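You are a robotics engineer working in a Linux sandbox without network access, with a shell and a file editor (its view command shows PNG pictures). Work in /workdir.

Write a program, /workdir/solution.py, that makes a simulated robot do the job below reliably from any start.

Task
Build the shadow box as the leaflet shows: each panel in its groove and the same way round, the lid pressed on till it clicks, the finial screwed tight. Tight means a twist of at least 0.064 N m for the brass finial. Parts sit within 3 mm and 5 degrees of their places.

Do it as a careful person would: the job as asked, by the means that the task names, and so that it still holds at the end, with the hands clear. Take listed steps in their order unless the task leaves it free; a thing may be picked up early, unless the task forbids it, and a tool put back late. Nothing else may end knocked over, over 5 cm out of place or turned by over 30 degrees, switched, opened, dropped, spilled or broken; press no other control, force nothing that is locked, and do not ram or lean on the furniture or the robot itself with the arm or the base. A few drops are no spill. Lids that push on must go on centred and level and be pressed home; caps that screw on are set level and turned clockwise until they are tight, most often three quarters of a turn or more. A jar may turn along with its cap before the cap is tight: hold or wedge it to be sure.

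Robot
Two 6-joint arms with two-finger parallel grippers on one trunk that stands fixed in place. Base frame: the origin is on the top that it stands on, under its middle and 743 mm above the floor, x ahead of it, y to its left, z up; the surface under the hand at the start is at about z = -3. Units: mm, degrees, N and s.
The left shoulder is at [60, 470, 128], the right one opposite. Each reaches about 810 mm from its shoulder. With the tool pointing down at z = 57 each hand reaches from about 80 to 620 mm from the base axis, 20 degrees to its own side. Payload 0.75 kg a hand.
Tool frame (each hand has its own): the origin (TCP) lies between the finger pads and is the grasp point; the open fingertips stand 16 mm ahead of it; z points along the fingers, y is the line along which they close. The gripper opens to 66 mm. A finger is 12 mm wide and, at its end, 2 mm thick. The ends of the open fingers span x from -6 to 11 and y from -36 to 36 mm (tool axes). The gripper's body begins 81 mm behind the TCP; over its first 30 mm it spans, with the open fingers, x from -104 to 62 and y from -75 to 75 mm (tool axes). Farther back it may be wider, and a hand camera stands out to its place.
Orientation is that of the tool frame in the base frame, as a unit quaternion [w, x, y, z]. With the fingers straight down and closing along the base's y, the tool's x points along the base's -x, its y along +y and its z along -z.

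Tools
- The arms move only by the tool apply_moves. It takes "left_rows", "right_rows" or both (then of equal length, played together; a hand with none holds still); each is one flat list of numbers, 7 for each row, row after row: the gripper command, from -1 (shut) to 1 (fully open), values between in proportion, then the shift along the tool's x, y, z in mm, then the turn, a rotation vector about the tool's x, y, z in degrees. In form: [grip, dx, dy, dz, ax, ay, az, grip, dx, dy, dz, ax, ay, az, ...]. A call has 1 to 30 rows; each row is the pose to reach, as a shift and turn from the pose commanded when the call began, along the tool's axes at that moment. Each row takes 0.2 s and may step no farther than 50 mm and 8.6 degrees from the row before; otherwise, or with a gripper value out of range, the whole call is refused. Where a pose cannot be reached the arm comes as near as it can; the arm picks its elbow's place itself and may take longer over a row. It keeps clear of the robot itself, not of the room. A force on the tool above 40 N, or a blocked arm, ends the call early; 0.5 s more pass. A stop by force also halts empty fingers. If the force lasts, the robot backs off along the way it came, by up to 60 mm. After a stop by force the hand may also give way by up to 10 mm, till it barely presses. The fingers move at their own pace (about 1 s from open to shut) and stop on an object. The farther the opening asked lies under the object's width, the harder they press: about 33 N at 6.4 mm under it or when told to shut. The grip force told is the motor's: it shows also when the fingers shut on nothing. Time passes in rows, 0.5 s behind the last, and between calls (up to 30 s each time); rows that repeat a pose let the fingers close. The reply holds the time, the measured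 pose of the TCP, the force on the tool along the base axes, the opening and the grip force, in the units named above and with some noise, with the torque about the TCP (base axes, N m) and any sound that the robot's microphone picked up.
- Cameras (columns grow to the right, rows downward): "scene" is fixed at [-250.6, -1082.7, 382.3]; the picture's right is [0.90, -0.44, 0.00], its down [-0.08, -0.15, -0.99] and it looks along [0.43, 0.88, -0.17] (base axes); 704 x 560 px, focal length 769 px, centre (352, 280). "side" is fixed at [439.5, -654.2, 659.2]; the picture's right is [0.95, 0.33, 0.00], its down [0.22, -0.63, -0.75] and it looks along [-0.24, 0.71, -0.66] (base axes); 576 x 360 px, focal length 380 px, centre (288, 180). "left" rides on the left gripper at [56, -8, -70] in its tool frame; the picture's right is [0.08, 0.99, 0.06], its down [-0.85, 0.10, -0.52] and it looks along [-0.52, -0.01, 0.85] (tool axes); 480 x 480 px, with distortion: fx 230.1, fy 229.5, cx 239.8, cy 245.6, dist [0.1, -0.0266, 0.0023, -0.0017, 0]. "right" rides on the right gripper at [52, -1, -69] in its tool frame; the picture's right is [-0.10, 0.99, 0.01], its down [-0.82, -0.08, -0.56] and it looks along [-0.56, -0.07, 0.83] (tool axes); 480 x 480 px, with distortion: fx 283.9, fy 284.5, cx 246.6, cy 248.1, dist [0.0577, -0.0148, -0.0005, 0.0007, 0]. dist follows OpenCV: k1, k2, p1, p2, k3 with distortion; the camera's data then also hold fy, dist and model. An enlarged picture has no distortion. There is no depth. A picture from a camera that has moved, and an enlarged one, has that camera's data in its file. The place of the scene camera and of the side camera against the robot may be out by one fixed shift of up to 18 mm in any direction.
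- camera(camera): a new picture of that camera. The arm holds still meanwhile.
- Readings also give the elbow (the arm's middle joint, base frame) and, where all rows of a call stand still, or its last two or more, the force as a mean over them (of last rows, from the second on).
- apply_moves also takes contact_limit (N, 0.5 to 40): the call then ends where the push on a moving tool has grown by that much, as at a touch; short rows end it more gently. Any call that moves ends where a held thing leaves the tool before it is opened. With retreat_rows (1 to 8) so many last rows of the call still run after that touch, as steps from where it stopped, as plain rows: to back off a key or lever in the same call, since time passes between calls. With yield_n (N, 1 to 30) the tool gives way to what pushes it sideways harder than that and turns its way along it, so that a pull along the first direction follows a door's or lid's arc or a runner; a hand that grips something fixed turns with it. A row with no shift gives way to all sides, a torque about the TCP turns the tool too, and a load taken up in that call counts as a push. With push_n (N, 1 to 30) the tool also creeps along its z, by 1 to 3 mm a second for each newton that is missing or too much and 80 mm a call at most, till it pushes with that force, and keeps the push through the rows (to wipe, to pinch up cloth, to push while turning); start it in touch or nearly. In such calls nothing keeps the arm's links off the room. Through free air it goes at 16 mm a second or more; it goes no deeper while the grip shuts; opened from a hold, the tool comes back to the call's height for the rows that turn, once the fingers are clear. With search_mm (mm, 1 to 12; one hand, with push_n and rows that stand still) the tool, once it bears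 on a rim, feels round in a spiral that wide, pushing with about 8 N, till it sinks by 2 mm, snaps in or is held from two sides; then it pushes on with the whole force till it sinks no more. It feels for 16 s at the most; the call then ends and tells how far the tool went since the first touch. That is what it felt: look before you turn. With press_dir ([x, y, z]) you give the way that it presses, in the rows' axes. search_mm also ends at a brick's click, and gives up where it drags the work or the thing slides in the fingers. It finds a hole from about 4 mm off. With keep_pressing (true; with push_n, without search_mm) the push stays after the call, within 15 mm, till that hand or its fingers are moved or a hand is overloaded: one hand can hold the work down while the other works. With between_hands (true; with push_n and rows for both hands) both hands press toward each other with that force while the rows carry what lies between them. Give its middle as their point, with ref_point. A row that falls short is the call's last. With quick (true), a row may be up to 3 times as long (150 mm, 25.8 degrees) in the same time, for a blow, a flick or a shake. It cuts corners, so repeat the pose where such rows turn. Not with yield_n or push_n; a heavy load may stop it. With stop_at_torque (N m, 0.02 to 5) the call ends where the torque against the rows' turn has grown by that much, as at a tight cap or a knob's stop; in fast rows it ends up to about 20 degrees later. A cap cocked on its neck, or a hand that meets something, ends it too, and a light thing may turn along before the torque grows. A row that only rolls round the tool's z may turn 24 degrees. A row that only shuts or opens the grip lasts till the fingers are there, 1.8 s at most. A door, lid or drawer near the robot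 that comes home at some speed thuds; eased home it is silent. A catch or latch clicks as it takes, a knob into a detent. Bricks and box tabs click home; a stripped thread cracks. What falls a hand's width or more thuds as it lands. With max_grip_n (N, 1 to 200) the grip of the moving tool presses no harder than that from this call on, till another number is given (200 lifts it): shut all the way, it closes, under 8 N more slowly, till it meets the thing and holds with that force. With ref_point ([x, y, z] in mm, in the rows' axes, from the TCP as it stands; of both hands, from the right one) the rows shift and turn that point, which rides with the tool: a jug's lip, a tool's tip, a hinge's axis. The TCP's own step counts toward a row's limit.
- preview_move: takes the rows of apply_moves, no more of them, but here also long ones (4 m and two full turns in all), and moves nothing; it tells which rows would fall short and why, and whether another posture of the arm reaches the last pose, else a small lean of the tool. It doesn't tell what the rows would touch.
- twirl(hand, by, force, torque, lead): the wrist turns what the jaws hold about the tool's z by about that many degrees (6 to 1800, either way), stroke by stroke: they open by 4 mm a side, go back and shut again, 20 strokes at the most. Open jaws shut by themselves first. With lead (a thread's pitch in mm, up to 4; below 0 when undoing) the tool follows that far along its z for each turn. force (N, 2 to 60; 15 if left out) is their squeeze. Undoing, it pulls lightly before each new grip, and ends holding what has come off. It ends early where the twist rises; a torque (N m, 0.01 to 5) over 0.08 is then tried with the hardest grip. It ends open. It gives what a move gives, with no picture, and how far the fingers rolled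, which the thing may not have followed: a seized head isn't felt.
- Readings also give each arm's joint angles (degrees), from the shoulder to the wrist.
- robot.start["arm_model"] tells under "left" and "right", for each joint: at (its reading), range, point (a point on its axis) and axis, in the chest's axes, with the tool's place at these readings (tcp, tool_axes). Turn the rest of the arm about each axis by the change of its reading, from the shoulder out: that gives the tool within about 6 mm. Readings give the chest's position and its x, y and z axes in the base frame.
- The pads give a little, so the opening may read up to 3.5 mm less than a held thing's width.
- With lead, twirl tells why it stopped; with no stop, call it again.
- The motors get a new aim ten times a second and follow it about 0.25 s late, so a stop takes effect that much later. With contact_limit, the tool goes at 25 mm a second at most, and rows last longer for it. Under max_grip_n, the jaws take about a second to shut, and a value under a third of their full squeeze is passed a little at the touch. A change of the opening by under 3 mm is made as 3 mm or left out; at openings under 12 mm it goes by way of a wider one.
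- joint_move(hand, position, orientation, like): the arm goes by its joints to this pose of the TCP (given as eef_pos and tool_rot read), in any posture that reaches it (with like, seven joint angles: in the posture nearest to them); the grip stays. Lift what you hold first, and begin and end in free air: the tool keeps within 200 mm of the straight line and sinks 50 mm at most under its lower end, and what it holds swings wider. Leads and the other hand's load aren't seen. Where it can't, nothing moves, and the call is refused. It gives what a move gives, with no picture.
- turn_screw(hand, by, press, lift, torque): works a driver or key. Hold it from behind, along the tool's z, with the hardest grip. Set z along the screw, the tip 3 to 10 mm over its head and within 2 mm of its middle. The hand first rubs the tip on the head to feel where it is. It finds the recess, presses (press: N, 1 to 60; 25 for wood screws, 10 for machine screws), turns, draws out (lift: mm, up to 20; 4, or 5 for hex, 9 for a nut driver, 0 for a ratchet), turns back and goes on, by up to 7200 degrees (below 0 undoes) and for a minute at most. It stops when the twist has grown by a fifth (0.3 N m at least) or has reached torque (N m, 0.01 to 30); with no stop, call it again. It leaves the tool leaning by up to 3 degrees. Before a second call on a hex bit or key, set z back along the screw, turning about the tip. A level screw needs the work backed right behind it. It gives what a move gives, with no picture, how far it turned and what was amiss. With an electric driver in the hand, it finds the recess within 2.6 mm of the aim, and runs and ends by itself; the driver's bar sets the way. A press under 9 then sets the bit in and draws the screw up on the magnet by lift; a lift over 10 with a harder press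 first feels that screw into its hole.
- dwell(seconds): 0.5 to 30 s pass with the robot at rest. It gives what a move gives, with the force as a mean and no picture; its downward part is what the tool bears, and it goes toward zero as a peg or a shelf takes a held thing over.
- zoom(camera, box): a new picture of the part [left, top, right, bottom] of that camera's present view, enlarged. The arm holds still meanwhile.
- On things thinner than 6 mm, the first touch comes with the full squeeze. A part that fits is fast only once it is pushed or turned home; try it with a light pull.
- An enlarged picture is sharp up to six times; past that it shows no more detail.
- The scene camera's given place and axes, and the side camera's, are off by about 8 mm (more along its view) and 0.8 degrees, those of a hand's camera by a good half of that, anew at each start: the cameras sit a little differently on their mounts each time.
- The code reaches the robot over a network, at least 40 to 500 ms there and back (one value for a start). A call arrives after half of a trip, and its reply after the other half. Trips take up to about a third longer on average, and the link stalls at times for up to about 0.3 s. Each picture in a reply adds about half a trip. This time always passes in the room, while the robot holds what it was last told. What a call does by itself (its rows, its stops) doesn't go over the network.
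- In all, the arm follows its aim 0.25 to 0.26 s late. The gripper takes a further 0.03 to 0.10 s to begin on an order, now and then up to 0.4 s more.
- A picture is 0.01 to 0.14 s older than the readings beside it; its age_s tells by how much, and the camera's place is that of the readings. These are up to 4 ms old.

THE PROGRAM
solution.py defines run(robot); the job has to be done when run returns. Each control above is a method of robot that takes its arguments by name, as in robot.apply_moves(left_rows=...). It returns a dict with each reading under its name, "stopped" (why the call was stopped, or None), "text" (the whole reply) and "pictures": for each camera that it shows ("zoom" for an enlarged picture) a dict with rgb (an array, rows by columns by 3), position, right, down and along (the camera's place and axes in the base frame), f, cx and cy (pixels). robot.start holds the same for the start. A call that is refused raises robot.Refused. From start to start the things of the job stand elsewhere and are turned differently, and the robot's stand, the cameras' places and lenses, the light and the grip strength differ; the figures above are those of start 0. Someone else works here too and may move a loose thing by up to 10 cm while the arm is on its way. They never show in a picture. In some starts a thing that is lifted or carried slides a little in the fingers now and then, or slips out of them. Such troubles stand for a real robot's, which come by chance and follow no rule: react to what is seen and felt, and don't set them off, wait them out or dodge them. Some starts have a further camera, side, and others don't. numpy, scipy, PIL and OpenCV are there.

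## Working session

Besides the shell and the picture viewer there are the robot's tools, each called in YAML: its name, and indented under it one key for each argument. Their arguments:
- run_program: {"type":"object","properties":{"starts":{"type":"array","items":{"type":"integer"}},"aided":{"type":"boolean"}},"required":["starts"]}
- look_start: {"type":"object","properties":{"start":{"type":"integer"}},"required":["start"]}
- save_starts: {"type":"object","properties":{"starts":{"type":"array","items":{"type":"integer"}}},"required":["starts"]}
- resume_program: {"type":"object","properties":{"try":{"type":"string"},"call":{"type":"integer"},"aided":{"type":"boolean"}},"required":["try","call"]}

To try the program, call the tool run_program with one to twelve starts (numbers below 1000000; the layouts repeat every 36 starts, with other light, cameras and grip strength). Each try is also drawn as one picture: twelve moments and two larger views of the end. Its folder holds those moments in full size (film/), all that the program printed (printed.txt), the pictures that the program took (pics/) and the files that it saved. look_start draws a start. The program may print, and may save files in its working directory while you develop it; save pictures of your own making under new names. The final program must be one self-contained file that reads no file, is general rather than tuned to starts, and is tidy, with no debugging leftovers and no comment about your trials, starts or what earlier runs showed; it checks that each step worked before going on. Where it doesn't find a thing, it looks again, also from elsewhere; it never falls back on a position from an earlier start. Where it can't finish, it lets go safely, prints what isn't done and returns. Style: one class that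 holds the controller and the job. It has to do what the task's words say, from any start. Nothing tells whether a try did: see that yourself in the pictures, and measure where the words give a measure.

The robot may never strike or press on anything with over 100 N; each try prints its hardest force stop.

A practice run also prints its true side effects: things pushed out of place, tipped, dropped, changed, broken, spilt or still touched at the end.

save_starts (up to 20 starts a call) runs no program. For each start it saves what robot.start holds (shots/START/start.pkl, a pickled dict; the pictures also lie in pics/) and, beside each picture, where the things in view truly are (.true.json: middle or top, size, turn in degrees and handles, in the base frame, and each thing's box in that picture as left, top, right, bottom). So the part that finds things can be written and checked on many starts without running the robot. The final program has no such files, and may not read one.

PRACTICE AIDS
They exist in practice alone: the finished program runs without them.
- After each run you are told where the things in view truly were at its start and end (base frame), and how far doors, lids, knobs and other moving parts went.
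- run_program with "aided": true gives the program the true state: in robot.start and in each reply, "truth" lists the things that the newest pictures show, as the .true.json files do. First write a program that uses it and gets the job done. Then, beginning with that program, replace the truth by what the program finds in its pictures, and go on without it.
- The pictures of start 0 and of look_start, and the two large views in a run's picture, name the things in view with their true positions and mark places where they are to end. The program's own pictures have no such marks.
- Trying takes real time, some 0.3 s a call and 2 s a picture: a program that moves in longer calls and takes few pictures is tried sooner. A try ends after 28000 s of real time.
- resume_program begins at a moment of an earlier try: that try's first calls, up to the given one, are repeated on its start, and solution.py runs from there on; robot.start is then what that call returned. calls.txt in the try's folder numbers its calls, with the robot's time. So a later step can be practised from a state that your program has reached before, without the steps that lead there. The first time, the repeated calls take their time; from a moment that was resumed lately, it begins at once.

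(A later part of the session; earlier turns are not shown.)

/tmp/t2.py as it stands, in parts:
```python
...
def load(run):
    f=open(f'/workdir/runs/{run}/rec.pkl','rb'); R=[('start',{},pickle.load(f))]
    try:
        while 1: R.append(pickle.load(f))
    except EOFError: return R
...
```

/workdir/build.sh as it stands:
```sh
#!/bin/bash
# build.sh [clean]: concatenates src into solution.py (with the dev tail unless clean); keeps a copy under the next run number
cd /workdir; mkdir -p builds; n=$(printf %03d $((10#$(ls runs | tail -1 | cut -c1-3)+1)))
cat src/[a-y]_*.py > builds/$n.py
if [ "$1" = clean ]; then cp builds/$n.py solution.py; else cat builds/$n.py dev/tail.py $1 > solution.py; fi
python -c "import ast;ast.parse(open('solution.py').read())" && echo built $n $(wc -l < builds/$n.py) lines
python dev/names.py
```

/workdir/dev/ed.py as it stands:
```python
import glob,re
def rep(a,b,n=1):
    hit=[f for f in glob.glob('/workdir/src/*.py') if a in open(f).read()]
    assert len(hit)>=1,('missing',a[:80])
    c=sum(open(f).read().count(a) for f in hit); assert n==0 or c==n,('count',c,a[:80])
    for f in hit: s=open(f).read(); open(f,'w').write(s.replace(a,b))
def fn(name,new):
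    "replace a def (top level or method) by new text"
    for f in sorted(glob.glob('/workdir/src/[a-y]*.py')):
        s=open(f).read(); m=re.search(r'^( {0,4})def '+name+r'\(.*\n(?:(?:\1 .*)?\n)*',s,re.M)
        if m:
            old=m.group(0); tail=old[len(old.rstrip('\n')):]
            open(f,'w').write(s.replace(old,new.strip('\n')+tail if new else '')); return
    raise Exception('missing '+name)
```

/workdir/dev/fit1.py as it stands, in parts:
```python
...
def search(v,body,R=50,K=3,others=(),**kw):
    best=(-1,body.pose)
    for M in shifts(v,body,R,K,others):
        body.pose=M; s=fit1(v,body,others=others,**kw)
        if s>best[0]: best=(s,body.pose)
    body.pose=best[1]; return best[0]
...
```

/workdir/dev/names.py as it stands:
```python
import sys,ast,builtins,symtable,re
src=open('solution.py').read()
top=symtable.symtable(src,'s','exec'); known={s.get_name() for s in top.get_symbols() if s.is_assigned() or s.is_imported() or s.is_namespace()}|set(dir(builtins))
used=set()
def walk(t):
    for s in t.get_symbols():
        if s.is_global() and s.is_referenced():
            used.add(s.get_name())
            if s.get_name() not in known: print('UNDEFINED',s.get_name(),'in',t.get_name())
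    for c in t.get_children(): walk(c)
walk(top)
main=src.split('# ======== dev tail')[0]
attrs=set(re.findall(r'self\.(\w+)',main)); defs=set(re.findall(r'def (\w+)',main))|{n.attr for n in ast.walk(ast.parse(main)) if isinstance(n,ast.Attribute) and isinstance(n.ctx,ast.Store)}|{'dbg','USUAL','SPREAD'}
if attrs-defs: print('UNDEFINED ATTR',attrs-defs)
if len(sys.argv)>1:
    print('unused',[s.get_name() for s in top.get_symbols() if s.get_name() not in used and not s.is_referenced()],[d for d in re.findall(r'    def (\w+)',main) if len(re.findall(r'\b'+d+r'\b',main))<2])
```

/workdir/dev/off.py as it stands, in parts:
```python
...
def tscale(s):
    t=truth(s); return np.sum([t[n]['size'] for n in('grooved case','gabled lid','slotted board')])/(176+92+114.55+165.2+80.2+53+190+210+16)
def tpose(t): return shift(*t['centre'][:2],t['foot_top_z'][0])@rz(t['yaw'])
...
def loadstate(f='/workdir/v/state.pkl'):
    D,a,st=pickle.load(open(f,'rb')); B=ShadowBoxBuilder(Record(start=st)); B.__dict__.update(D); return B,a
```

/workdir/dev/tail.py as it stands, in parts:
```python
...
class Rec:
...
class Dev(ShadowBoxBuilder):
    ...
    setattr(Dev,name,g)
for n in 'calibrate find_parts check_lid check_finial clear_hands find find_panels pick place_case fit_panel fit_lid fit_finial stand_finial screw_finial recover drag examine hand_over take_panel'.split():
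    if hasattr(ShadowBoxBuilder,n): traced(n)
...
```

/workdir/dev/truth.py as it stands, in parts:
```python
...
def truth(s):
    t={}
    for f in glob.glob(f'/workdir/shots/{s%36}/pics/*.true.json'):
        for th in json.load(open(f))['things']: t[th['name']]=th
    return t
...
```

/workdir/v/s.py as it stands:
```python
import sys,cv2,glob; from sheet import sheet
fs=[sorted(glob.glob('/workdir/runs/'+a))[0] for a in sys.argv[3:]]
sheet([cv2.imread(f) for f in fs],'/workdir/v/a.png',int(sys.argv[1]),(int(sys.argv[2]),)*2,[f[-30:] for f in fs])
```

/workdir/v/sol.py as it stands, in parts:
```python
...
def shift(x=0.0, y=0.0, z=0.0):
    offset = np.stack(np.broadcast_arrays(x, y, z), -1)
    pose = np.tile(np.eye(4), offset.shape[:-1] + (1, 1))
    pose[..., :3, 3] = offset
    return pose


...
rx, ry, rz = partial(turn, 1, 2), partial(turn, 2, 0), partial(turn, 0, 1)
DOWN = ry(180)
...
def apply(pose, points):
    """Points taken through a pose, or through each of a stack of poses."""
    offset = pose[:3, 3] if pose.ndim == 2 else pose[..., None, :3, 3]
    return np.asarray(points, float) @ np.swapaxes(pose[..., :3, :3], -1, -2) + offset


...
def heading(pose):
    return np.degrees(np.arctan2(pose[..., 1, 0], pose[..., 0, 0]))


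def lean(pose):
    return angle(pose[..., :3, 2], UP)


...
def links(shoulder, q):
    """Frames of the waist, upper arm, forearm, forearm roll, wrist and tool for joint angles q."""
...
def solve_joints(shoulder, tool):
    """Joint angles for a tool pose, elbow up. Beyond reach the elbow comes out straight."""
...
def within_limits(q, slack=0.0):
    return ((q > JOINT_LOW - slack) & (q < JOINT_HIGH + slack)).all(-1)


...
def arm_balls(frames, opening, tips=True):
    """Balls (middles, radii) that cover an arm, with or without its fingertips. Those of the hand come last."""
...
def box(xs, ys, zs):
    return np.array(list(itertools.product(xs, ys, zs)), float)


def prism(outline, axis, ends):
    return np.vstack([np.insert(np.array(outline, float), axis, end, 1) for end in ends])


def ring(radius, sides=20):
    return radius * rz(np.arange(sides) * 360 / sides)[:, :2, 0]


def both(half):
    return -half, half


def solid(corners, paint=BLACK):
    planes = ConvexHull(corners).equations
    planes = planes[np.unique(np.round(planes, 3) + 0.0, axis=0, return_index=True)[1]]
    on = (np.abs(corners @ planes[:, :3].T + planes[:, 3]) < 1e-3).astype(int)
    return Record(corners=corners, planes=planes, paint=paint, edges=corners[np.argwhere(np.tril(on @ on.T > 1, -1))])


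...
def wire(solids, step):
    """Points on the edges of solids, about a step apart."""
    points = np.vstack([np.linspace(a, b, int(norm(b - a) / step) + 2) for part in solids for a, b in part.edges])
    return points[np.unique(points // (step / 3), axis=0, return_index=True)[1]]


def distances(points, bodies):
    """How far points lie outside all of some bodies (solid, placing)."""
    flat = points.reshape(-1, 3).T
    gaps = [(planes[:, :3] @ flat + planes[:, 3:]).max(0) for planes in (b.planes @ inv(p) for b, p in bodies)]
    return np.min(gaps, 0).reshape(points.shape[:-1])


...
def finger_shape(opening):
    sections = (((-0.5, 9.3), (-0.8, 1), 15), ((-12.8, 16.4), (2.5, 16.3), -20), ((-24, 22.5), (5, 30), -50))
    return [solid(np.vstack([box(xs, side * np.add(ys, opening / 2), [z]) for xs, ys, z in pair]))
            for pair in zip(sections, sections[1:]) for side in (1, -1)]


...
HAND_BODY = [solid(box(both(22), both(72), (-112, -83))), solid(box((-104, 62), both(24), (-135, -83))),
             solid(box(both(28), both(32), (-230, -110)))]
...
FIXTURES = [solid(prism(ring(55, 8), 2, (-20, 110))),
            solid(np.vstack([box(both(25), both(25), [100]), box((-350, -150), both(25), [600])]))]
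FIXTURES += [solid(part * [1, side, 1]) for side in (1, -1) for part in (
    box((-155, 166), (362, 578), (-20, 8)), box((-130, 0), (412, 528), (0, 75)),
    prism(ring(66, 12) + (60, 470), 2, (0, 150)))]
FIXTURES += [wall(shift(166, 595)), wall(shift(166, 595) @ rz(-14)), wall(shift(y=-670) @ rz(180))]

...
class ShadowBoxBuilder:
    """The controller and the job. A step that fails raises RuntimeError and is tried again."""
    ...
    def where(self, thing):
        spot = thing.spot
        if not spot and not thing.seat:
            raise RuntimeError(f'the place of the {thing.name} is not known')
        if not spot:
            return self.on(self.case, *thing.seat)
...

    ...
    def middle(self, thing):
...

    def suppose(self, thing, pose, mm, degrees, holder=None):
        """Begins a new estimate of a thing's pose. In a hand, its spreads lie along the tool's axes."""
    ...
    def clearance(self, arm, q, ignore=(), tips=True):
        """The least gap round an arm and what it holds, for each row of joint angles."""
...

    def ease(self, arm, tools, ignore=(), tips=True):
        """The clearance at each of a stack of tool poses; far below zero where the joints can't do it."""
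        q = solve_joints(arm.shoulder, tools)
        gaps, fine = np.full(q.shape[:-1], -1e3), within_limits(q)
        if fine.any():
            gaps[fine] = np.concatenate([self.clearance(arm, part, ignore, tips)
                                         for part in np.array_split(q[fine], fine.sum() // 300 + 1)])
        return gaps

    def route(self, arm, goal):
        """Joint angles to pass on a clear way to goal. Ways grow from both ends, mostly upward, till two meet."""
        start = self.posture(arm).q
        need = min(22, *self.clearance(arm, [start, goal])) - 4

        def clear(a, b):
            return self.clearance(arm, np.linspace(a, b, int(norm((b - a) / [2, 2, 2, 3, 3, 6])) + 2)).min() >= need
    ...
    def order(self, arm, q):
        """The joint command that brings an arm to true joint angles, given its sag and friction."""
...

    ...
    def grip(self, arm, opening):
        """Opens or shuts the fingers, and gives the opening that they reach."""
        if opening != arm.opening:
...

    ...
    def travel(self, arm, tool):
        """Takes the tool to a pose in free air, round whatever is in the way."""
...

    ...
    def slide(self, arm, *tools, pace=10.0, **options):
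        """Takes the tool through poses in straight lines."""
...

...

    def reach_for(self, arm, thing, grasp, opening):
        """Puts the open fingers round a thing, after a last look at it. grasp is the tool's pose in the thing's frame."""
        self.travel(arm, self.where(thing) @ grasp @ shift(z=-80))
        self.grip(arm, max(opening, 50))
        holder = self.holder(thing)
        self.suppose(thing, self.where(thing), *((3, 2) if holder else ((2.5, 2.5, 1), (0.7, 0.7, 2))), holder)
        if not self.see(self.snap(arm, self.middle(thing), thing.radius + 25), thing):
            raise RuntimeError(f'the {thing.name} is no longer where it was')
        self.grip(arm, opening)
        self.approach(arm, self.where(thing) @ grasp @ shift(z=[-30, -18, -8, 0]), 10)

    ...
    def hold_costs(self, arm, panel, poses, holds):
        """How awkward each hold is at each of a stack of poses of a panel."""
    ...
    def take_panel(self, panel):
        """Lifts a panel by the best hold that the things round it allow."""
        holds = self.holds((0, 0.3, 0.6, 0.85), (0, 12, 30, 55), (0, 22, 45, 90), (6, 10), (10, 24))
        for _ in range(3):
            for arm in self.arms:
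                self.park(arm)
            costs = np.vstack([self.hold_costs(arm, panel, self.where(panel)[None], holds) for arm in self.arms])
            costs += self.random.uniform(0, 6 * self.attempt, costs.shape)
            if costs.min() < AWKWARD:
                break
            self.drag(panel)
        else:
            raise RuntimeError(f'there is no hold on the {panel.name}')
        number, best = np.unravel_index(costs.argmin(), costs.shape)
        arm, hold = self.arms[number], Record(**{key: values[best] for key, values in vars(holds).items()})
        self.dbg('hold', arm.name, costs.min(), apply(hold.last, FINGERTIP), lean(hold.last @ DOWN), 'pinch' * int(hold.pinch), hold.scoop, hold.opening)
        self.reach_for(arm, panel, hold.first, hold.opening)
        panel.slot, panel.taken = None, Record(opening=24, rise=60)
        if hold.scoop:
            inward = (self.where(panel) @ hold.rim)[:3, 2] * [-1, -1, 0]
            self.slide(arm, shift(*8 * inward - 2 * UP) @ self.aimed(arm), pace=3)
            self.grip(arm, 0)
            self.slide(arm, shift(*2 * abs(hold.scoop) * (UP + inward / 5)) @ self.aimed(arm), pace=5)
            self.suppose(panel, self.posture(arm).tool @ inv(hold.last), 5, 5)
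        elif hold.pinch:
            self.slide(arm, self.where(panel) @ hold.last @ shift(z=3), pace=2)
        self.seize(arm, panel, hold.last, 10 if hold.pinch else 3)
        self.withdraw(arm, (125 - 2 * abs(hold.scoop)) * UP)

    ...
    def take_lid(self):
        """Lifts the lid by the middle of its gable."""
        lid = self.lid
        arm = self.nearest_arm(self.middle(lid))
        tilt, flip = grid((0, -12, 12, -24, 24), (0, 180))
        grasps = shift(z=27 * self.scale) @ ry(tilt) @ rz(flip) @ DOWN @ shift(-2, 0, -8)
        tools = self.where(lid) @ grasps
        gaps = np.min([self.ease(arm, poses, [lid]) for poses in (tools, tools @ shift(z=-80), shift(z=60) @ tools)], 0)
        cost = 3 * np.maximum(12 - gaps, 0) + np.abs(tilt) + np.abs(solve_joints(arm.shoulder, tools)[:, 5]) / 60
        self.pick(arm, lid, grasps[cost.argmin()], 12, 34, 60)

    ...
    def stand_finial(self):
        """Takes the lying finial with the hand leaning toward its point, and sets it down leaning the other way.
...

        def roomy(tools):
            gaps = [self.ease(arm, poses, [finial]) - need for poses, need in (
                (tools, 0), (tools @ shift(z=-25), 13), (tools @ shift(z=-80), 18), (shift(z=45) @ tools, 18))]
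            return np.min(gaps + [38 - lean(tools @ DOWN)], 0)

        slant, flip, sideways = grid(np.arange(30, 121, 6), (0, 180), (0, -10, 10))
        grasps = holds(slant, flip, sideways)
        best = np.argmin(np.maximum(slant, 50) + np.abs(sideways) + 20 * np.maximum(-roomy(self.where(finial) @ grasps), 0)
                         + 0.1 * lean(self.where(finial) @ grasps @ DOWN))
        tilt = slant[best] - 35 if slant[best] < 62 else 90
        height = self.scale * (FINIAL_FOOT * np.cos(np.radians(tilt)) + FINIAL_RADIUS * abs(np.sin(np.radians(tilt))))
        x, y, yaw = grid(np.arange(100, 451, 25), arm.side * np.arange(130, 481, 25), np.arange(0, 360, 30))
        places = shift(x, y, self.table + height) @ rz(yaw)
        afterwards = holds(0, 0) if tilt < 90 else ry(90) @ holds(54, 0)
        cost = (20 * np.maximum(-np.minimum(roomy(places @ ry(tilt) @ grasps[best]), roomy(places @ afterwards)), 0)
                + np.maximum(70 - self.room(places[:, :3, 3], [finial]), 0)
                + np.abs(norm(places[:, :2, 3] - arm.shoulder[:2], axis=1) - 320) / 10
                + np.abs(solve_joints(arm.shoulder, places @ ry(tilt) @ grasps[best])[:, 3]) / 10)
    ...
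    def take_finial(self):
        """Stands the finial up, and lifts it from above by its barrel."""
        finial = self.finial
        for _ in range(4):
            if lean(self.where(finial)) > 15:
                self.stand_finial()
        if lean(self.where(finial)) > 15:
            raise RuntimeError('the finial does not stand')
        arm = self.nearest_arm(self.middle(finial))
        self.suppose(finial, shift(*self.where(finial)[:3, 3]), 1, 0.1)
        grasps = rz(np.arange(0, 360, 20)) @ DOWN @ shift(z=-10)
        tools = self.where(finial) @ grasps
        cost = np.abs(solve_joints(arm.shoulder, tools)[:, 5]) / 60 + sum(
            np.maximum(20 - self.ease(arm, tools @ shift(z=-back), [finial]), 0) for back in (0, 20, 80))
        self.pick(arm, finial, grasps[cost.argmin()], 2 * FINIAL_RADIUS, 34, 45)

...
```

```bash
cd /workdir && cat > v/u.py <<'E'
from off import *
import re
O=[o for o in pickle.load(open('runs/044_start121/prev.pkl','rb')) if 'row 1' not in o[2]]
sh={'left':np.array([60.3,470,128.1]),'right':np.array([60.3,-470,128.1])}
bad=np.array(['meet' in o[2] for o in O]); short=np.array([float(re.search(r'short by (\d+)',o[2])[1]) if b else 0 for o,b in zip(O,bad)])
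Q=np.array([solve_joints(sh[a],P) for a,P,_ in O]); F=np.array([links(sh[o[0]],q) for o,q in zip(O,Q)]).swapaxes(0,1)
pts,rad=arm_balls(F,34); S=np.array([sh[o[0]] for o in O]); near=norm(F[5][:,:2,3]-S[:,:2],axis=1)<262
print('bad near base',(bad&near).sum(),near.sum(),'mast',(bad&~near).sum(),(~near).sum())
g=distances(pts,[(p,np.eye(4)) for p in FIXTURES])-rad
for i in np.flatnonzero(bad)[np.argsort(-g[bad].min(1)-short[bad])][:14]:
    W=inv(F[0][i]); print(O[i][0][0],int(short[i]),'gap',g[i].min().round(),g[i].argmin(),'q',Q[i].round(),'tcp in waist',apply(W,F[5][i][:3,3]).round())
print(np.percentile(Q[bad&near][:,2],[0,10,50,90]),np.percentile(Q[~bad&near][:,2],[50,90,100]))
pickle.dump((bad,short,Q,F,near),open('v/sc.pkl','wb'))
E
./py v/u.py
```

```text
bad near base 51 387 mast 0 147
l 77 gap 6.0 22 q [-11.  -1. 147.   7.  70.  35.] tcp in waist [ 109.   24. -107.]
r 84 gap -2.0 22 q [-34. -20. 155.  -2.  53. 129.] tcp in waist [ 136.   -5. -108.]
r 74 gap 8.0 22 q [ 76.  -5. 147.  -1.  72.  -9.] tcp in waist [110.  -5. -98.]
l 58 gap 17.0 22 q [-13. -19. 152.   6.  65. -48.] tcp in waist [122.  19. -89.]
l 51 gap 17.0 10 q [-33. -15. 149.  -3.  73. -20.] tcp in waist [110. -11. -79.]
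r 64 gap 4.0 22 q [  37.  -22.  155.   -3.   62. -122.] tcp in waist [111. -10. -96.]
r 46 gap 20.0 18 q [  8. -14. 149. -23.  73. 138.] tcp in waist [112. -76. -72.]
r 66 gap -0.0 13 q [ 11.  -9. 158. -34.  63. -67.] tcp in waist [  88.  -99. -106.]
l 66 gap -1.0 17 q [-28.  -7. 147.  -6.  67. 146.] tcp in waist [ 129.  -18. -102.]
r 60 gap 2.0 11 q [   4.  -10.  148.   -5.   77. -154.] tcp in waist [ 98. -16. -80.]
r 62 gap 0.0 17 q [ -62.  -27.  159.    2.   47. -116.] tcp in waist [ 141.    4. -107.]
l 42 gap 16.0 14 q [ -8. -15. 149. -13.  73. -67.] tcp in waist [110. -42. -77.]
r 28 gap 29.0 17 q [ 58. -13. 143.   2.  83. -29.] tcp in waist [110.   8. -55.]
r 42 gap 14.0 14 q [ 75. -16. 148.  16.  83. -79.] tcp in waist [ 90.  54. -54.]
[136.99 143.45 149.54 158.05] [139.71 151.25 161.85]
```

```bash
cd /workdir && cat > v/u.py <<'E'
from off import *
bad,short,Q,F,near=pickle.load(open('v/sc.pkl','rb')); bad,short,Q,F=bad[near],short[near],Q[near],F[:,near]
def ev(d,name):
    t=np.sort(d[bad])[-1]; print(name,'thr',t.round(),'good lost',(d[~bad]<t).sum(),'of',(~bad).sum(),'min good',d[~bad].min().round())
T=inv(F[0])@F[5]
ev(-Q[:,2],'elbow')
for z in 0,-50,-100,-150,-200: ev(norm(apply(T,[(0,0,z)])[:,0,:2],axis=1),f'axis {z}')
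ev(norm(apply(T,[(0,y,-100) for y in (-50,50)])[...,:2],axis=2).min(1),'bar')
pts,rad=arm_balls(F,34); P=np.einsum('nij,nkj->nki',inv(F[0])[:,:3,:3],pts)+inv(F[0])[:,None,:3,3]
ev((norm(P[:,8:,:2],axis=2)-rad[8:]).min(1),'balls')
best=[]
for x,y,z,cz in itertools.product((-100,-70,-40,0,40,70),(0,30,50,70),(-70,-100,-130),(-60,-30,0,40,80,140)):
    d=norm(apply(T,[(0,y,z),(0,-y,z),(x,0,z)])-(0,0,cz),axis=2).min(1); best.append(((d[~bad]<d[bad].max()).sum(),x,y,z,cz,d[bad].max().round()))
print(np.array(sorted(best)[:6]))
E
./py v/u.py
```

```text
elbow thr -137.0 good lost 202 of 336 min good -162.0
axis 0 thr 207.0 good lost 204 of 336 min good 94.0
axis -50 thr 191.0 good lost 168 of 336 min good 97.0
axis -100 thr 191.0 good lost 166 of 336 min good 106.0
axis -150 thr 220.0 good lost 225 of 336 min good 120.0
axis -200 thr 249.0 good lost 255 of 336 min good 128.0
bar thr 177.0 good lost 206 of 336 min good 68.0
balls thr 110.0 good lost 153 of 336 min good 37.0
[[ 73. -40.   0. -70. -30. 170.]
 [ 76. -40.   0. -70.   0. 165.]
 [ 77. -70.   0. -70. -30. 169.]
 [ 79. -40.   0. -70. -60. 183.]
 [ 85. -70.   0. -70.   0. 165.]
 [ 87.   0.   0. -70. -60. 189.]]
```

```bash
cd /workdir && cat > v/u.py <<'E'
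from off import *
bad,short,Q,F,near=pickle.load(open('v/sc.pkl','rb')); bad,short,Q,F=bad[near],short[near],Q[near],F[:,near]
im=np.full((520,1560,3),255,np.uint8); T=inv(F[0])@F[5]
for i in np.argsort(bad):
    c=(0,0,255) if bad[i] else (0,170,0); r=2+int(short[i]/12)
    h=apply(T[i],(0,0,-100)); rr=norm(h[:2]); w=apply(F[5][i],(0,0,-100))-F[0][i][:3,3]
    for k,(u,v) in enumerate([((Q[i,5]+180)*1.4,(rr-90)*2.5),((rr-90)*2.5,400-h[2]*2),(260+w[0],260-w[1]*np.sign(F[0][i][1,3]))]): cv2.circle(im,(int(u)+520*k,int(v)),r,c,-1)
cv2.imwrite('v/a.png',im)
E
./py v/u.py
```

```text
(no output)
```

View /workdir/v/a.png

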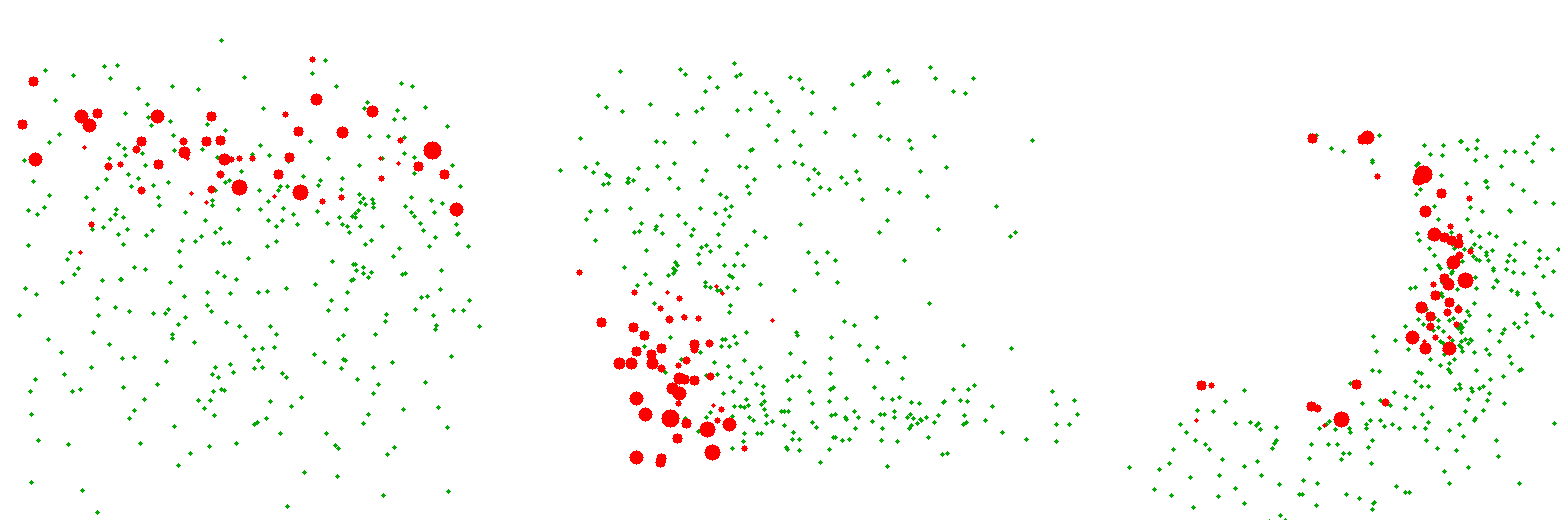

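```bash
cd /workdir && cat > v/u.py <<'E'
from off import *
bad,short,Q,F,near=pickle.load(open('v/sc.pkl','rb')); bad,short,Q,F=bad[near],short[near],Q[near],F[:,near]
pts,rad=arm_balls(F,34); pts[...,1]=np.abs(pts[...,1]); best=[]
for x,y,h in itertools.product(range(150,201,5),range(90,141,5),range(60,131,5)):
    d=(distances(pts,[(solid(box((-155,x),(470-y,470+y),(-20,h))),np.eye(4))])-rad).min(1); best.append(((d[~bad]<0).sum()+5*(d[bad]>0).sum(),(d[bad]>0).sum(),x,y,h,d[bad].max().round()))
print(np.array(sorted(best)[:6]))
tcp=F[5][:,:3,3]*1; tcp[:,1]=abs(tcp[:,1])-470
print(np.c_[tcp[bad],short[bad]][np.argsort(-np.maximum(tcp[bad,0]-60,abs(tcp[bad,1])))[:10]].round())
L=np.array([truth(s)['brass finial']['centre'] for s in range(36) if 'brass finial' in truth(s)]); L[:,1]=abs(L[:,1]); d=np.maximum(L[:,0]-166,362-L[:,1]); print(np.sort(d)[:8])
E
./py v/u.py
```

```text
[[ 27.   1. 165.  95.  85.   8.]
 [ 29.   0. 165. 105.  85.  -2.]
 [ 32.   1. 170.  95.  85.   8.]
 [ 33.   1. 165. 100.  85.   3.]
 [ 33.   3. 165.  90.  85.  12.]
 [ 34.   0. 165. 110.  85.  -2.]]
[[ 236.  -51.   40.   23.]
 [ 229.  119.   23.   23.]
 [ 227.   75.   17.   39.]
 [ 224.  -75.   17.   37.]
 [ 217.  -66.   59.    6.]
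 [ 216.   73.   18.   36.]
 [ 206.   64.   19.   40.]
 [  33. -142.   68.   16.]
 [ 202.  -22.   33.    5.]
 [ 200.   37.   32.   15.]]
[-2. 11. 14. 15. 22. 26. 30. 35.]
```

```bash
cd /workdir && cat > v/u.py <<'E'
from off import *
bad,short,Q,F,near=pickle.load(open('v/sc.pkl','rb')); bad,short,Q,F=bad[near],short[near],Q[near],F[:,near]
W=wire(finger_shape(34)+[solid(box(both(25),both(75),(-112,-81)))],8); P=apply(F[5],W); P[...,1]=np.abs(P[...,1])
best=[]
for x,y,h,z0,dx in itertools.product((162,170),(102,110),range(70,101,5),(10,),range(0,61,10)):
    S=solid(np.vstack([box((-155,x),(470-y,470+y),(-20,z0)),box((-155,x-dx),(470-y+dx,470+y-dx),[h])]))
    d=distances(P,[(S,np.eye(4))]).min(1); best.append(min(((d[~bad]<t).sum()+(d[bad]>t).sum(),t,x,y,h,dx) for t in range(-10,30,2)))
print(np.array(sorted(best)[:6]))
for s in range(36):
    t=truth(s).get('brass finial')
    if t and max(t['centre'][0]-166,362-abs(t['centre'][1]))<45: print(s,t['centre'],t['yaw'],t['tilt'])
E
./py v/u.py
```

```text
[[ 15 -10 170 102 100   0]
 [ 16 -10 170 110 100   0]
 [ 16  -8 170 102  95   0]
 [ 16  -8 170 110  95   0]
 [ 16  -4 162 102  90   0]
 [ 16  -4 162 110  90   0]]
5 [192.0, 337.0, 5.0] -147.0 90
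13 [147.0, 323.0, 1.0] -72.0 90
15 [174.0, 347.0, 22.0] 25.0 90
16 [142.0, 364.0, 25.0] 16.0 90
18 [94.0, 340.0, 9.0] 67.0 90
25 [171.0, 351.0, 7.0] 60.0 90
27 [167.0, 348.0, 2.0] 45.0 90
30 [169.0, 327.0, 8.0] 137.0 90
32 [170.0, 324.0, 3.0] -159.0 90
33 [175.0, 332.0, 3.0] -35.0 90
34 [208.0, 322.0, 25.0] -111.0 90
```

```bash
cd /workdir && cat > dev/x.py <<'E'
def run(robot):
    s=Dev(Rec(robot)); s.log=open('log.txt','w'); s.truth={}; s.unexplored=[]; s.walls=[]; g=s.random; out=[]
    arm=s.arms[0]; s.slide(arm, shift(240, 290 * arm.side, 330) @ DOWN, pace=40); s.grip(arm,34)
    for roll in -120,0,120:
        H=shift(190,310,300)@DOWN; H=H@rz(roll-solve_joints(arm.shoulder,H)[5]); s.travel(arm,H)
        n=20000
        T=shift(g.uniform(80,230,n),g.uniform(300,400,n),g.uniform(5,50,n))@rz(g.uniform(0,360,n))@ry(g.uniform(0,40,n))@rz(g.uniform(0,360,n))@DOWN
        q=solve_joints(arm.shoulder,T); k=(s.ease(arm,T)>-15)&(s.ease(arm,shift(z=120)@T)>0)&(abs(q[:,5]-roll)<60)
        for P in T[k][:330]:
            S=inv(arm.command)@np.array([shift(z=120)@P,P]); rows=np.c_[[34/33-1]*2,S[:,:3,3],Rotation.from_matrix(S[:,:3,:3]).as_rotvec(degrees=True)]
            try: t=robot.preview_move(**{arm.name+'_rows':rows.ravel().tolist()})['text']
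            except robot.Refused as x: t='REF '+str(x)
            out.append((arm.name,P,t))
    pickle.dump(out,open('prev.pkl','wb'))
E
./build.sh dev/x.py
```

```text
built 045 1987 lines
```

resume_program:
  try: "044_start121"
  call: 0

```text
refused: call: 1 to 625 in that try
```

run_program:
  starts: [121]
  aided: true

```text
start 121: the program ran to its end; ended at 401 s after 996 calls; force stops 0; side effects: none; picture: runs/045_start121/film.png
truly, at the start (base frame, mm): grooved case middle [281.0, 15.0, 47.0], turned 147.0 degrees; sky panel middle [347.0, -215.0, 44.0], turned 88.0 degrees; hills panel middle [360.0, 279.0, 44.0], turned -94.0 degrees; village panel middle [269.0, -213.0, 44.0], turned -91.0 degrees; forest panel middle [308.0, -214.0, 44.0], turned 88.0 degrees; stag panel middle [263.0, 285.0, 44.0], turned 86.0 degrees; clear pane middle [311.0, 282.0, 44.0], turned 86.0 degrees; gabled lid middle [151.0, -216.0, 31.0], turned -93.0 degrees; brass finial middle [147.0, 323.0, 1.0], turned -72.0 degrees; shadow box leaflet middle [514.0, -78.0, 125.0], turned -92.0 degrees; panel board middle [264.0, -213.0, 0.0], turned -92.0 degrees; slotted board middle [287.0, 284.0, 0.0], turned -94.0 degrees
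truly, at the end (base frame, mm): grooved case middle [281.0, 15.0, 47.0], turned 147.0 degrees; sky panel middle [347.0, -215.0, 44.0], turned 88.0 degrees; hills panel middle [360.0, 279.0, 44.0], turned -94.0 degrees; village panel middle [269.0, -213.0, 44.0], turned -91.0 degrees; forest panel middle [308.0, -214.0, 44.0], turned 88.0 degrees; stag panel middle [263.0, 285.0, 44.0], turned 86.0 degrees; clear pane middle [311.0, 282.0, 44.0], turned 86.0 degrees; gabled lid middle [151.0, -216.0, 31.0], turned -93.0 degrees; brass finial middle [147.0, 323.0, 1.0], turned -72.0 degrees; shadow box leaflet middle [514.0, -78.0, 125.0], turned -92.0 degrees; panel board middle [264.0, -213.0, 0.0], turned -92.0 degrees; slotted board middle [287.0, 284.0, 0.0], turned -94.0 degrees
```

```bash
cd /workdir && cat > v/u.py <<'E'
from off import *
import re
from scipy.optimize import least_squares
O=[o for r in ('044','045') for o in pickle.load(open(f'runs/{r}_start121/prev.pkl','rb')) if 'row 1' not in o[2]]
bad=np.array(['meet' in o[2] for o in O]); short=np.array([float(re.search(r'short by (\d+)',o[2])[1]) if b else 0 for o,b in zip(O,bad)])
T=shift(z=short)@np.array([o[1] for o in O]); print(len(O),bad.sum(),np.bincount([int(re.search(r'and (\d+) deg',o[2])[1]) for o,b in zip(O,bad) if b]))
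pickle.dump((T,bad,short),open('v/sc2.pkl','wb'))
im=np.full((500,1500,3),255,np.uint8)
for k,z in enumerate((0,-45,-95)):
  p=apply(T,[(0,0,z)])[:,0]
  for (x,y,h),b in zip(p,bad):
    u=(int((x-30)*2)+500*k,int((500-abs(y))*2))
    if b: cv2.circle(im,u,4,cv2.applyColorMap(np.uint8([[np.clip((h-20)*1.8,0,255)]]),cv2.COLORMAP_JET)[0,0].tolist(),-1)
    elif h<40-z: cv2.circle(im,u,1,(0,0,0),-1)
  cv2.rectangle(im,(500*k,0),(500*k+272,276),(0,0,0))
cv2.imwrite('v/a.png',im)
E
./py v/u.py
```

```text
Traceback (most recent call last):
  File "/workdir/v/u.py", line 6, in <module>
    T=shift(z=short)@np.array([o[1] for o in O]); print(len(O),bad.sum(),np.bincount([int(re.search(r'and (\d+) deg',o[2])[1]) for o,b in zip(O,bad) if b]))
                                                                                          ~~~~~~~~~~~~~~~~~~~~~~~~~~~~~~~~^^^
TypeError: 'NoneType' object is not subscriptable
```

View /workdir/v/a.png

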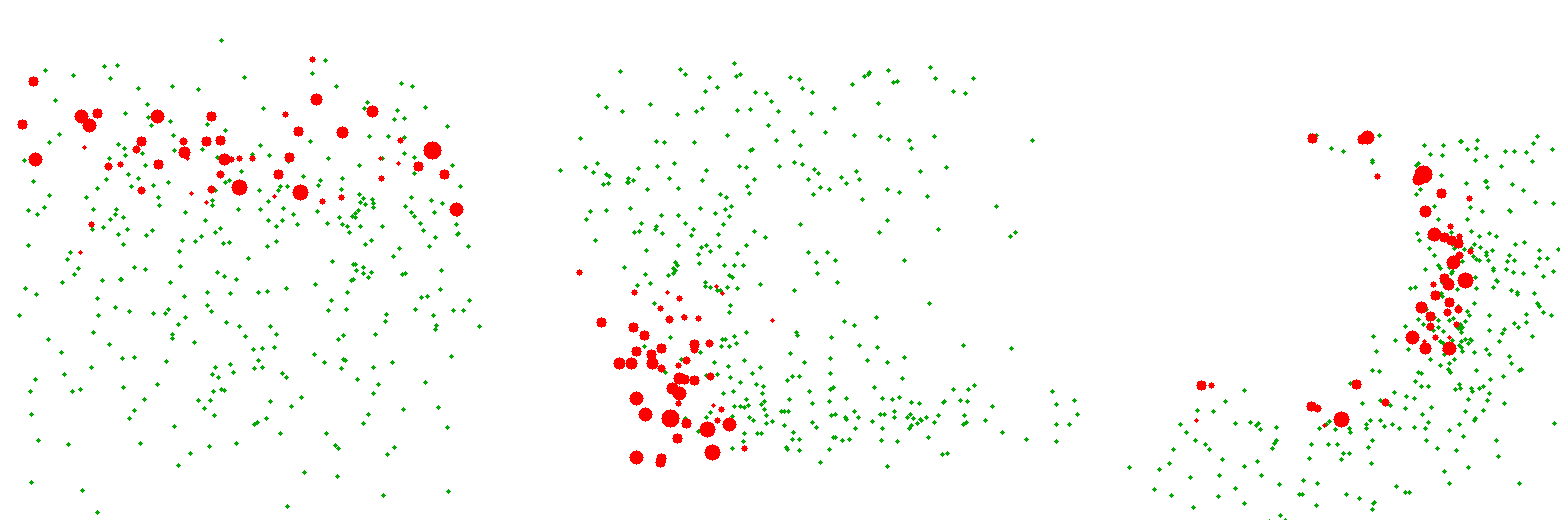

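```bash
cd /workdir && sed -i 's/; print(len(O),bad.sum(),np.*/; print(len(O),bad.sum())/' v/u.py && ./py v/u.py && cat > v/w.py <<'E'
from off import *
from scipy.optimize import minimize
T,bad,short=pickle.load(open('v/sc2.pkl','rb'))
k=abs(T[:,1,3])>200; T,bad,short=T[k],bad[k],short[k]
def boxd(P,x,y,h):
    d=np.stack([P[...,0]-x,abs(abs(P[...,1])-470)-y,P[...,2]-h],-1); return norm(np.maximum(d,0),axis=-1)+np.minimum(d.max(-1),0)
F=np.array([links(np.array([60.3,470*np.sign(t[1,3]),128.1]),solve_joints(np.array([60.3,470*np.sign(t[1,3]),128.1]),t)) for t in T]).swapaxes(0,1)
W=apply(T,wire(finger_shape(34)+HAND_BODY[:2],8)); pts,rad=arm_balls(F,34)
for name,P,r in ('wire',W,0),('balls',pts,rad):
    def d(p): return (boxd(P,*p[:3])-r).min(1)-p[3]
    def loss(p): e=d(p); return np.log1p((e[bad]/2)**2).sum()+np.log1p((np.minimum(e[~bad],0)/2)**2).sum()
    o=min((minimize(loss,[165,105,h,t],method='Nelder-Mead') for h,t in((80,1),(60,10))),key=lambda o:o.fun); e=d(o.x)
    print(name,o.x,round(o.fun),'bad',np.percentile(e[bad],[2,10,25,50,75,90,98]),'good',np.percentile(e[~bad],[0,2,5,10]))
E
./py v/w.py
```

```text
1524 254
wire [175.33 110.17 110.59 -22.55] 364 bad [-6.77 -3.08 -1.13  0.82  4.75  9.13 14.74] good [-6.63 -1.57  2.96  6.97]
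balls [154.12  87.15  91.36  -3.77] 546 bad [-13.6   -6.15  -1.45   1.21   6.08  11.15  18.89] good [-21.2   -5.57  -0.08   5.95]
```

```bash
cd /workdir && cat > v/w.py <<'E'
from off import *
from scipy.optimize import minimize
T,bad,short=pickle.load(open('v/sc2.pkl','rb')); T=shift(z=-short)@T
k=abs(T[:,1,3])>200; T,bad,short=T[k],bad[k],short[k]
def boxd(P,x,y,h): return np.stack([P[...,0]-x,abs(abs(P[...,1])-470)-y,P[...,2]-h],-1).max(-1)
F=np.array([links(np.array([60.3,470*np.sign(t[1,3]),128.1]),solve_joints(np.array([60.3,470*np.sign(t[1,3]),128.1]),t)) for t in T]).swapaxes(0,1)
pts,rad=arm_balls(F,34)
M={'wire':(apply(T,wire(finger_shape(34)+HAND_BODY[:2],8)),0),'fingers':(apply(T,wire(finger_shape(34),8)),0),'body':(apply(T,wire(HAND_BODY[:2],8)),0),'balls':(pts,rad),'notips':arm_balls(F,34,False)}
for name,(P,r) in M.items():
    def d(p): return (boxd(P,*p[:3])-r).min(1)
    def loss(p): e=d(p)*np.where(bad,-1,1); return np.logaddexp(0,-e/2).sum()
    o=minimize(loss,[160,100,80],method='Nelder-Mead'); e=d(o.x)
    print(name,o.x,round(o.fun),'bad',np.sort(e[bad])[-20::4],'good',np.sort(e[~bad])[:20:4])
E
./py v/w.py
```

```text
wire [156.88  86.38  85.45] 204 bad [ 2.91  4.9   6.12  8.95 10.66] good [-7.76 -6.16 -5.2  -3.9  -2.97]
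fingers [160.36  91.99  85.41] 434 bad [11.78 12.96 15.26 19.61 22.88] good [-13.33  -9.72  -8.59  -6.46  -5.26]
body [138.95  77.76 172.86] 856 bad [15.14 16.41 18.87 21.58 23.25] good [-33.69 -26.21 -21.2  -18.88 -17.54]
balls [151.29  83.47  74.61] 321 bad [ 7.41  8.33  9.28 12.   15.17] good [-17.77 -11.59  -7.4   -6.5   -5.39]
notips [149.08  82.15  84.93] 590 bad [11.56 15.31 18.28 24.06 29.95] good [-18.53 -12.33 -10.34  -9.44  -8.99]
```

```bash
cd /workdir && cat > v/w.py <<'E'
from off import *
from scipy.optimize import minimize
T,bad,short=pickle.load(open('v/sc2.pkl','rb')); T=shift(z=-short)@T
k=abs(T[:,1,3])>200; T,bad,short=T[k],bad[k],short[k]
def boxd(P,x,y,h,c,s):
    X,Y,Z=P[...,0]-60,abs(abs(P[...,1])-470),P[...,2]; d=np.stack([np.max([X-x,Y-y,(X+Y)*.707-c],0)+s/100*(Z-80),Z-h],-1); return d.max(-1)
F=np.array([links(np.array([60.3,470*np.sign(t[1,3]),128.1]),solve_joints(np.array([60.3,470*np.sign(t[1,3]),128.1]),t)) for t in T]).swapaxes(0,1)
M={'wire':(apply(T,wire(finger_shape(34)+HAND_BODY[:2],8)),0),'wire66':(apply(T,wire(finger_shape(66)+HAND_BODY[:2],8)),0),'wire0':(apply(T,wire(finger_shape(0)+HAND_BODY[:2],8)),0),'balls':arm_balls(F,34)}
for name,(P,r) in M.items():
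    def d(p): return (boxd(P,*p)-r).min(1)
    def loss(p): e=d(p)*np.where(bad,-1,1); return np.logaddexp(0,-e/2).sum()
    o=minimize(loss,[100,95,85,110,10],method='Nelder-Mead'); e=d(o.x)
    print(name,o.x,round(o.fun),'bad',np.sort(e[bad])[-20::4],'good',np.sort(e[~bad])[:20:4])
E
./py v/w.py
```

```text
wire [105.19 100.1   85.38 113.87  -0.35] 96 bad [0.48 1.09 2.05 2.64 5.27] good [-8.5  -2.78 -1.71 -1.3  -0.31]
wire66 [103.67  94.02  87.54 101.92   6.22] 163 bad [1.68 2.77 4.17 6.84 8.83] good [-16.25  -6.83  -5.48  -2.58  -2.19]
wire0 [111.13 105.35  85.13 123.74  -3.39] 172 bad [2.52 2.94 4.59 5.53 7.4 ] good [-12.11  -7.5   -4.44  -3.59  -3.2 ]
balls [103.73  96.49  75.9  107.93   8.09] 161 bad [2.03 2.97 4.51 6.12 7.21] good [-14.13  -7.48  -6.31  -4.82  -2.03]
```

```bash
cd /workdir && cat > v/e.py <<'E'
from ed import *
rep("""FIXTURES += [solid(part * [1, side, 1]) for side in (1, -1) for part in (
    box((-155, 166), (362, 578), (-20, 8)), box((-130, 0), (412, 528), (0, 75)),
    prism(ring(66, 12) + (60, 470), 2, (0, 150)))]
""","""HOUSING = prism([(x, 470 + y) for x, half in ((-140, 97), (116, 97), (164, 49)) for y in both(half)], 2, (0, 77))
HOUSINGS = [solid(HOUSING * [1, side, 1]) for side in (1, -1)]
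FIXTURES += HOUSINGS + [solid(part * [1, side, 1]) for side in (1, -1) for part in (
    box((-155, 166), (362, 578), (-20, 8)), prism(ring(66, 12) + (60, 470), 2, (0, 150)))]
""")
fn('ease','''
    def ease(self, arm, tools, ignore=(), tips=True):
        """The clearance at each of a stack of tool poses; far below zero where the joints can't do it.

        The robot keeps off its bases by its own readings, so the pose that these give has to be clear as well.
        """
        q = solve_joints(arm.shoulder, tools)
        gaps, fine = np.full(q.shape[:-1], -1e3), within_limits(q)
        if fine.any():
            points, radii = arm_balls(links(arm.shoulder, q[fine] - self.unknowns[arm.errors][:6]), arm.opening, tips)
            as_read = (distances(points, [(part, np.eye(4)) for part in HOUSINGS]) - radii).min(1) - 3
            parts = np.array_split(q[fine], fine.sum() // 300 + 1)
            gaps[fine] = np.minimum(np.concatenate([self.clearance(arm, part, ignore, tips) for part in parts]), as_read)
        return gaps
''')
E
./py v/e.py; cat > v/fin.py <<'E'
from off import *
class X(Exception): pass
def world(s,g):
    B=ShadowBoxBuilder(Record(start=pickle.load(open(f'shots/{s}/start.pkl','rb')))); t=truth(s); B.unknowns[:2]=tscale(s),t['grooved case']['foot_top_z'][0]; B.unexplored=[];B.walls=[]
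    for a in B.arms: B.unknowns[a.errors][:6]=g.normal(size=6)*[1,1,1,2,2,2]
    bs=sorted((t[n] for n in('slotted board','panel board')),key=lambda b:-b['centre'][1])
    for b,e in zip(B.boards,bs): B.suppose(b,tpose(e),1,1)
    B.suppose(B.case,shift(195),1,1); f=t['brass finial']
    return B,f
def exact(B,arm,T):
    q=solve_joints(arm.shoulder,T); out=[]
    for Q in q,B.order(arm,q):
        P=apply(links(arm.shoulder,Q)[5],wire(finger_shape(34)+HAND_BODY[:2],8)); X_,Y,Z=P[:,0]-60,abs(abs(P[:,1])-470),P[:,2]; out.append(np.max([X_-105,Y-100,(X_+Y)*.707-114,Z-85.4],0).min())
    return np.round(out)
if __name__=='__main__':
  g=np.random.default_rng(0)
  for s in 5,13,15,16,18,25,27,30,32,33,34:
    line=[]
    for flip in 0,180,90,270:
        B,f=world(s,g); B.suppose(B.finial,shift(*f['centre'])@rz(f['yaw']+flip)@ry(90)@shift(z=-7),1,1)
        B.park=lambda a:0; B.grip=lambda a,o:setattr(a,'opening',o); B.dbg=lambda *a:setattr(B,'pl',a)
        def pick(arm,th,grasp,*a): line.append(f'{B.pl[1]} {B.pl[4]:.0f} {exact(B,arm,B.where(th)@grasp)}'); raise X
        B.pick=pick
        try: B.stand_finial()
        except X: pass
    print(s,' | '.join(line))
E
./py v/fin.py
```

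```text
5 54 1 [ 8. 12.] | 60 1 [23. 18.] | 60 -0 [55. 50.] | 96 -1 [28. 31.]
13 60 1 [38. 43.] | 102 0 [21. 32.] | 54 -0 [16. 22.] | 108 -1 [16. 21.]
15 78 -3 [16. 10.] | 96 -1 [15. 13.] | 102 1 [35. 40.] | 54 1 [34. 45.]
16 30 -24 [ -4. -16.] | 96 -20 [-10. -12.] | 114 -1 [11. 28.] | 48 -15 [-2.  0.]
18 108 -1 [23. 17.] | 54 -5 [10. 13.] | 108 -13 [0. 3.] | 48 -22 [ 4. -1.]
25 84 -3 [ 9. 18.] | 48 -6 [18. 18.] | 102 2 [22. 26.] | 54 2 [30. 25.]
27 96 -14 [12. 11.] | 90 -8 [12. 18.] | 102 -1 [17. 22.] | 66 -1 [25. 28.]
30 102 2 [33. 38.] | 54 2 [49. 37.] | 54 0 [17. 21.] | 84 -1 [22. 22.]
32 90 -1 [19. 19.] | 54 1 [12. 15.] | 54 2 [47. 45.] | 102 2 [29. 46.]
33 54 2 [47. 40.] | 96 2 [20. 22.] | 120 1 [27. 22.] | 48 -5 [32. 22.]
34 54 1 [52. 48.] | 54 1 [2. 5.] | 54 1 [75. 82.] | 90 -0 [39. 33.]
```

```bash
cd /workdir && cat > v/u.py <<'E'
from fin import *
for r in '030_start121','030_start123','030_start124','030_start126','042_start169','042_start171','042_start174','042_start176','042_start177':
    fs=sorted(glob.glob(f'runs/{r}/state*.pkl'),key=lambda f:int(f.split('state')[-1][:-4])); B,_=loadstate(fs[1]); B.walls=[]
    for p in B.panels: p.spot=None
    B.lid.spot=None; s=int(r[-3:])%36; f=truth(s)['brass finial']
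    B.park=lambda a:0; B.grip=lambda a,o:setattr(a,'opening',o); B.dbg=lambda *a:setattr(B,'pl',a)
    def pick(arm,th,grasp,*a): print(r,s,B.middle(th).round(),round(B.table),round(heading(B.where(th)@ry(-90))-f['yaw'])%360,round(lean(B.where(th))),f'{B.pl[1]} {B.pl[4]:.0f} {exact(B,arm,B.where(th)@grasp)}'); raise X
    B.pick=pick
    try: B.stand_finial()
    except X: pass
E
./py v/u.py; tail -2 runs/030_start12[46]/printed.txt; grep -h "plan" runs/030_start12[46]/log.txt
```

```text
[413 t917] plan 120 0 0 1.07 [400.  405.   11.1] 3.33
[440 t980] plan 108 180 0 -1.46 [400.  405.   11.1] 3.10
[472 t1042] plan 54 180 0 1.52 [400.  430.   11.9] 3.18Traceback (most recent call last):
  File "/workdir/v/u.py", line 9, in <module>
    try: B.stand_finial()
         ~~~~~~~~~~~~~~^^
  File "/workdir/v/sol.py", line 1778, in stand_finial
    arm = self.nearest_arm(self.middle(finial))
                           ~~~~~~~~~~~^^^^^^^^
  File "/workdir/v/sol.py", line 609, in middle
    return apply(self.placing(thing), thing.middle)
                 ~~~~~~~~~~~~^^^^^^^
  File "/workdir/v/sol.py", line 606, in placing
    return (self.where(thing) if pose is None else pose) * np.r_[[self.size(thing)] * 3, 1]
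            ~~~~~~~~~~^^^^^^^
  File "/workdir/v/sol.py", line 595, in where
    raise RuntimeError(f'the place of the {thing.name} is not known')
RuntimeError: the place of the finial is not known
tail: option used in invalid context -- 2
```

```bash
cd /workdir && sed -i 's/B,_=loadstate(fs\[1\]); B.walls=\[\]/B=next((b for b,_ in map(loadstate,fs[1:]) if b.finial.spot),None)\n    if not B: print(r,"none"); continue\n    B.walls=[]/' v/u.py && ./py v/u.py; ./py v/s.py 2 600 ../shots/16/pics/*left*.png ../shots/16/pics/*scene*.png
```

```text
030_start121 13 [143. 322.   2.] -6 90 90 54 -1 [13. 16.]
030_start123 15 [177. 348.  23.] 0 90 90 102 0 [36. 37.]
030_start124 16 [136. 364.  24.] 0 90 90 114 -1 [10. 19.]
030_start126 18 [ 94. 341.   9.] 1 359 89 114 -0 [22. 27.]
042_start169 25 [174. 349.   9.] -1 359 89 120 -2 [21. 23.]
042_start171 27 [172. 344.   1.] -8 359 90 96 -10 [15. 18.]
042_start174 30 [171. 328.   7.] 0 0 90 96 -1 [22. 26.]
042_start176 32 [174. 320.   4.] -3 179 90 54 1 [18. 13.]
042_start177 33 [166. 337.   2.] -6 1 90 54 -1 [38. 54.]
```

```bash
cd /workdir && cat > v/e.py <<'E'
from ed import *
rep('''    def reach_for(self, arm, thing, grasp, opening):''','''    def varied(self, costs):
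        """Costs with some chance in them after a failure, so that the same choice isn't made again and again."""
        return costs + self.random.uniform(0, 6 * self.attempt, costs.shape)

    def reach_for(self, arm, thing, grasp, opening):''')
rep("""            costs = np.vstack([self.hold_costs(arm, panel, self.where(panel)[None], holds) for arm in self.arms])
            costs += self.random.uniform(0, 6 * self.attempt, costs.shape)
""","""            costs = self.varied(np.vstack([self.hold_costs(arm, panel, self.where(panel)[None], holds) for arm in self.arms]))
""")
rep("self.pick(arm, lid, grasps[cost.argmin()]","self.pick(arm, lid, grasps[self.varied(cost).argmin()]")
rep("self.pick(arm, finial, grasps[cost.argmin()]","self.pick(arm, finial, grasps[self.varied(cost).argmin()]")
rep("""        best = np.argmin(np.maximum(slant, 50) + np.abs(sideways) + 20 * np.maximum(-roomy(self.where(finial) @ grasps), 0)
                         + 0.1 * lean(self.where(finial) @ grasps @ DOWN))
""","""        tools = self.where(finial) @ grasps
        best = self.varied(np.maximum(slant, 50) + np.abs(sideways) + 20 * np.maximum(-roomy(tools), 0)
                           + 0.1 * lean(tools @ DOWN)).argmin()
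""")
E
./py v/e.py; sed -i 's/find find_panels pick/find find_panels find_again pick/' dev/tail.py; ./build.sh dev/x_drops.py
```

```text
built 046 1997 lines
```

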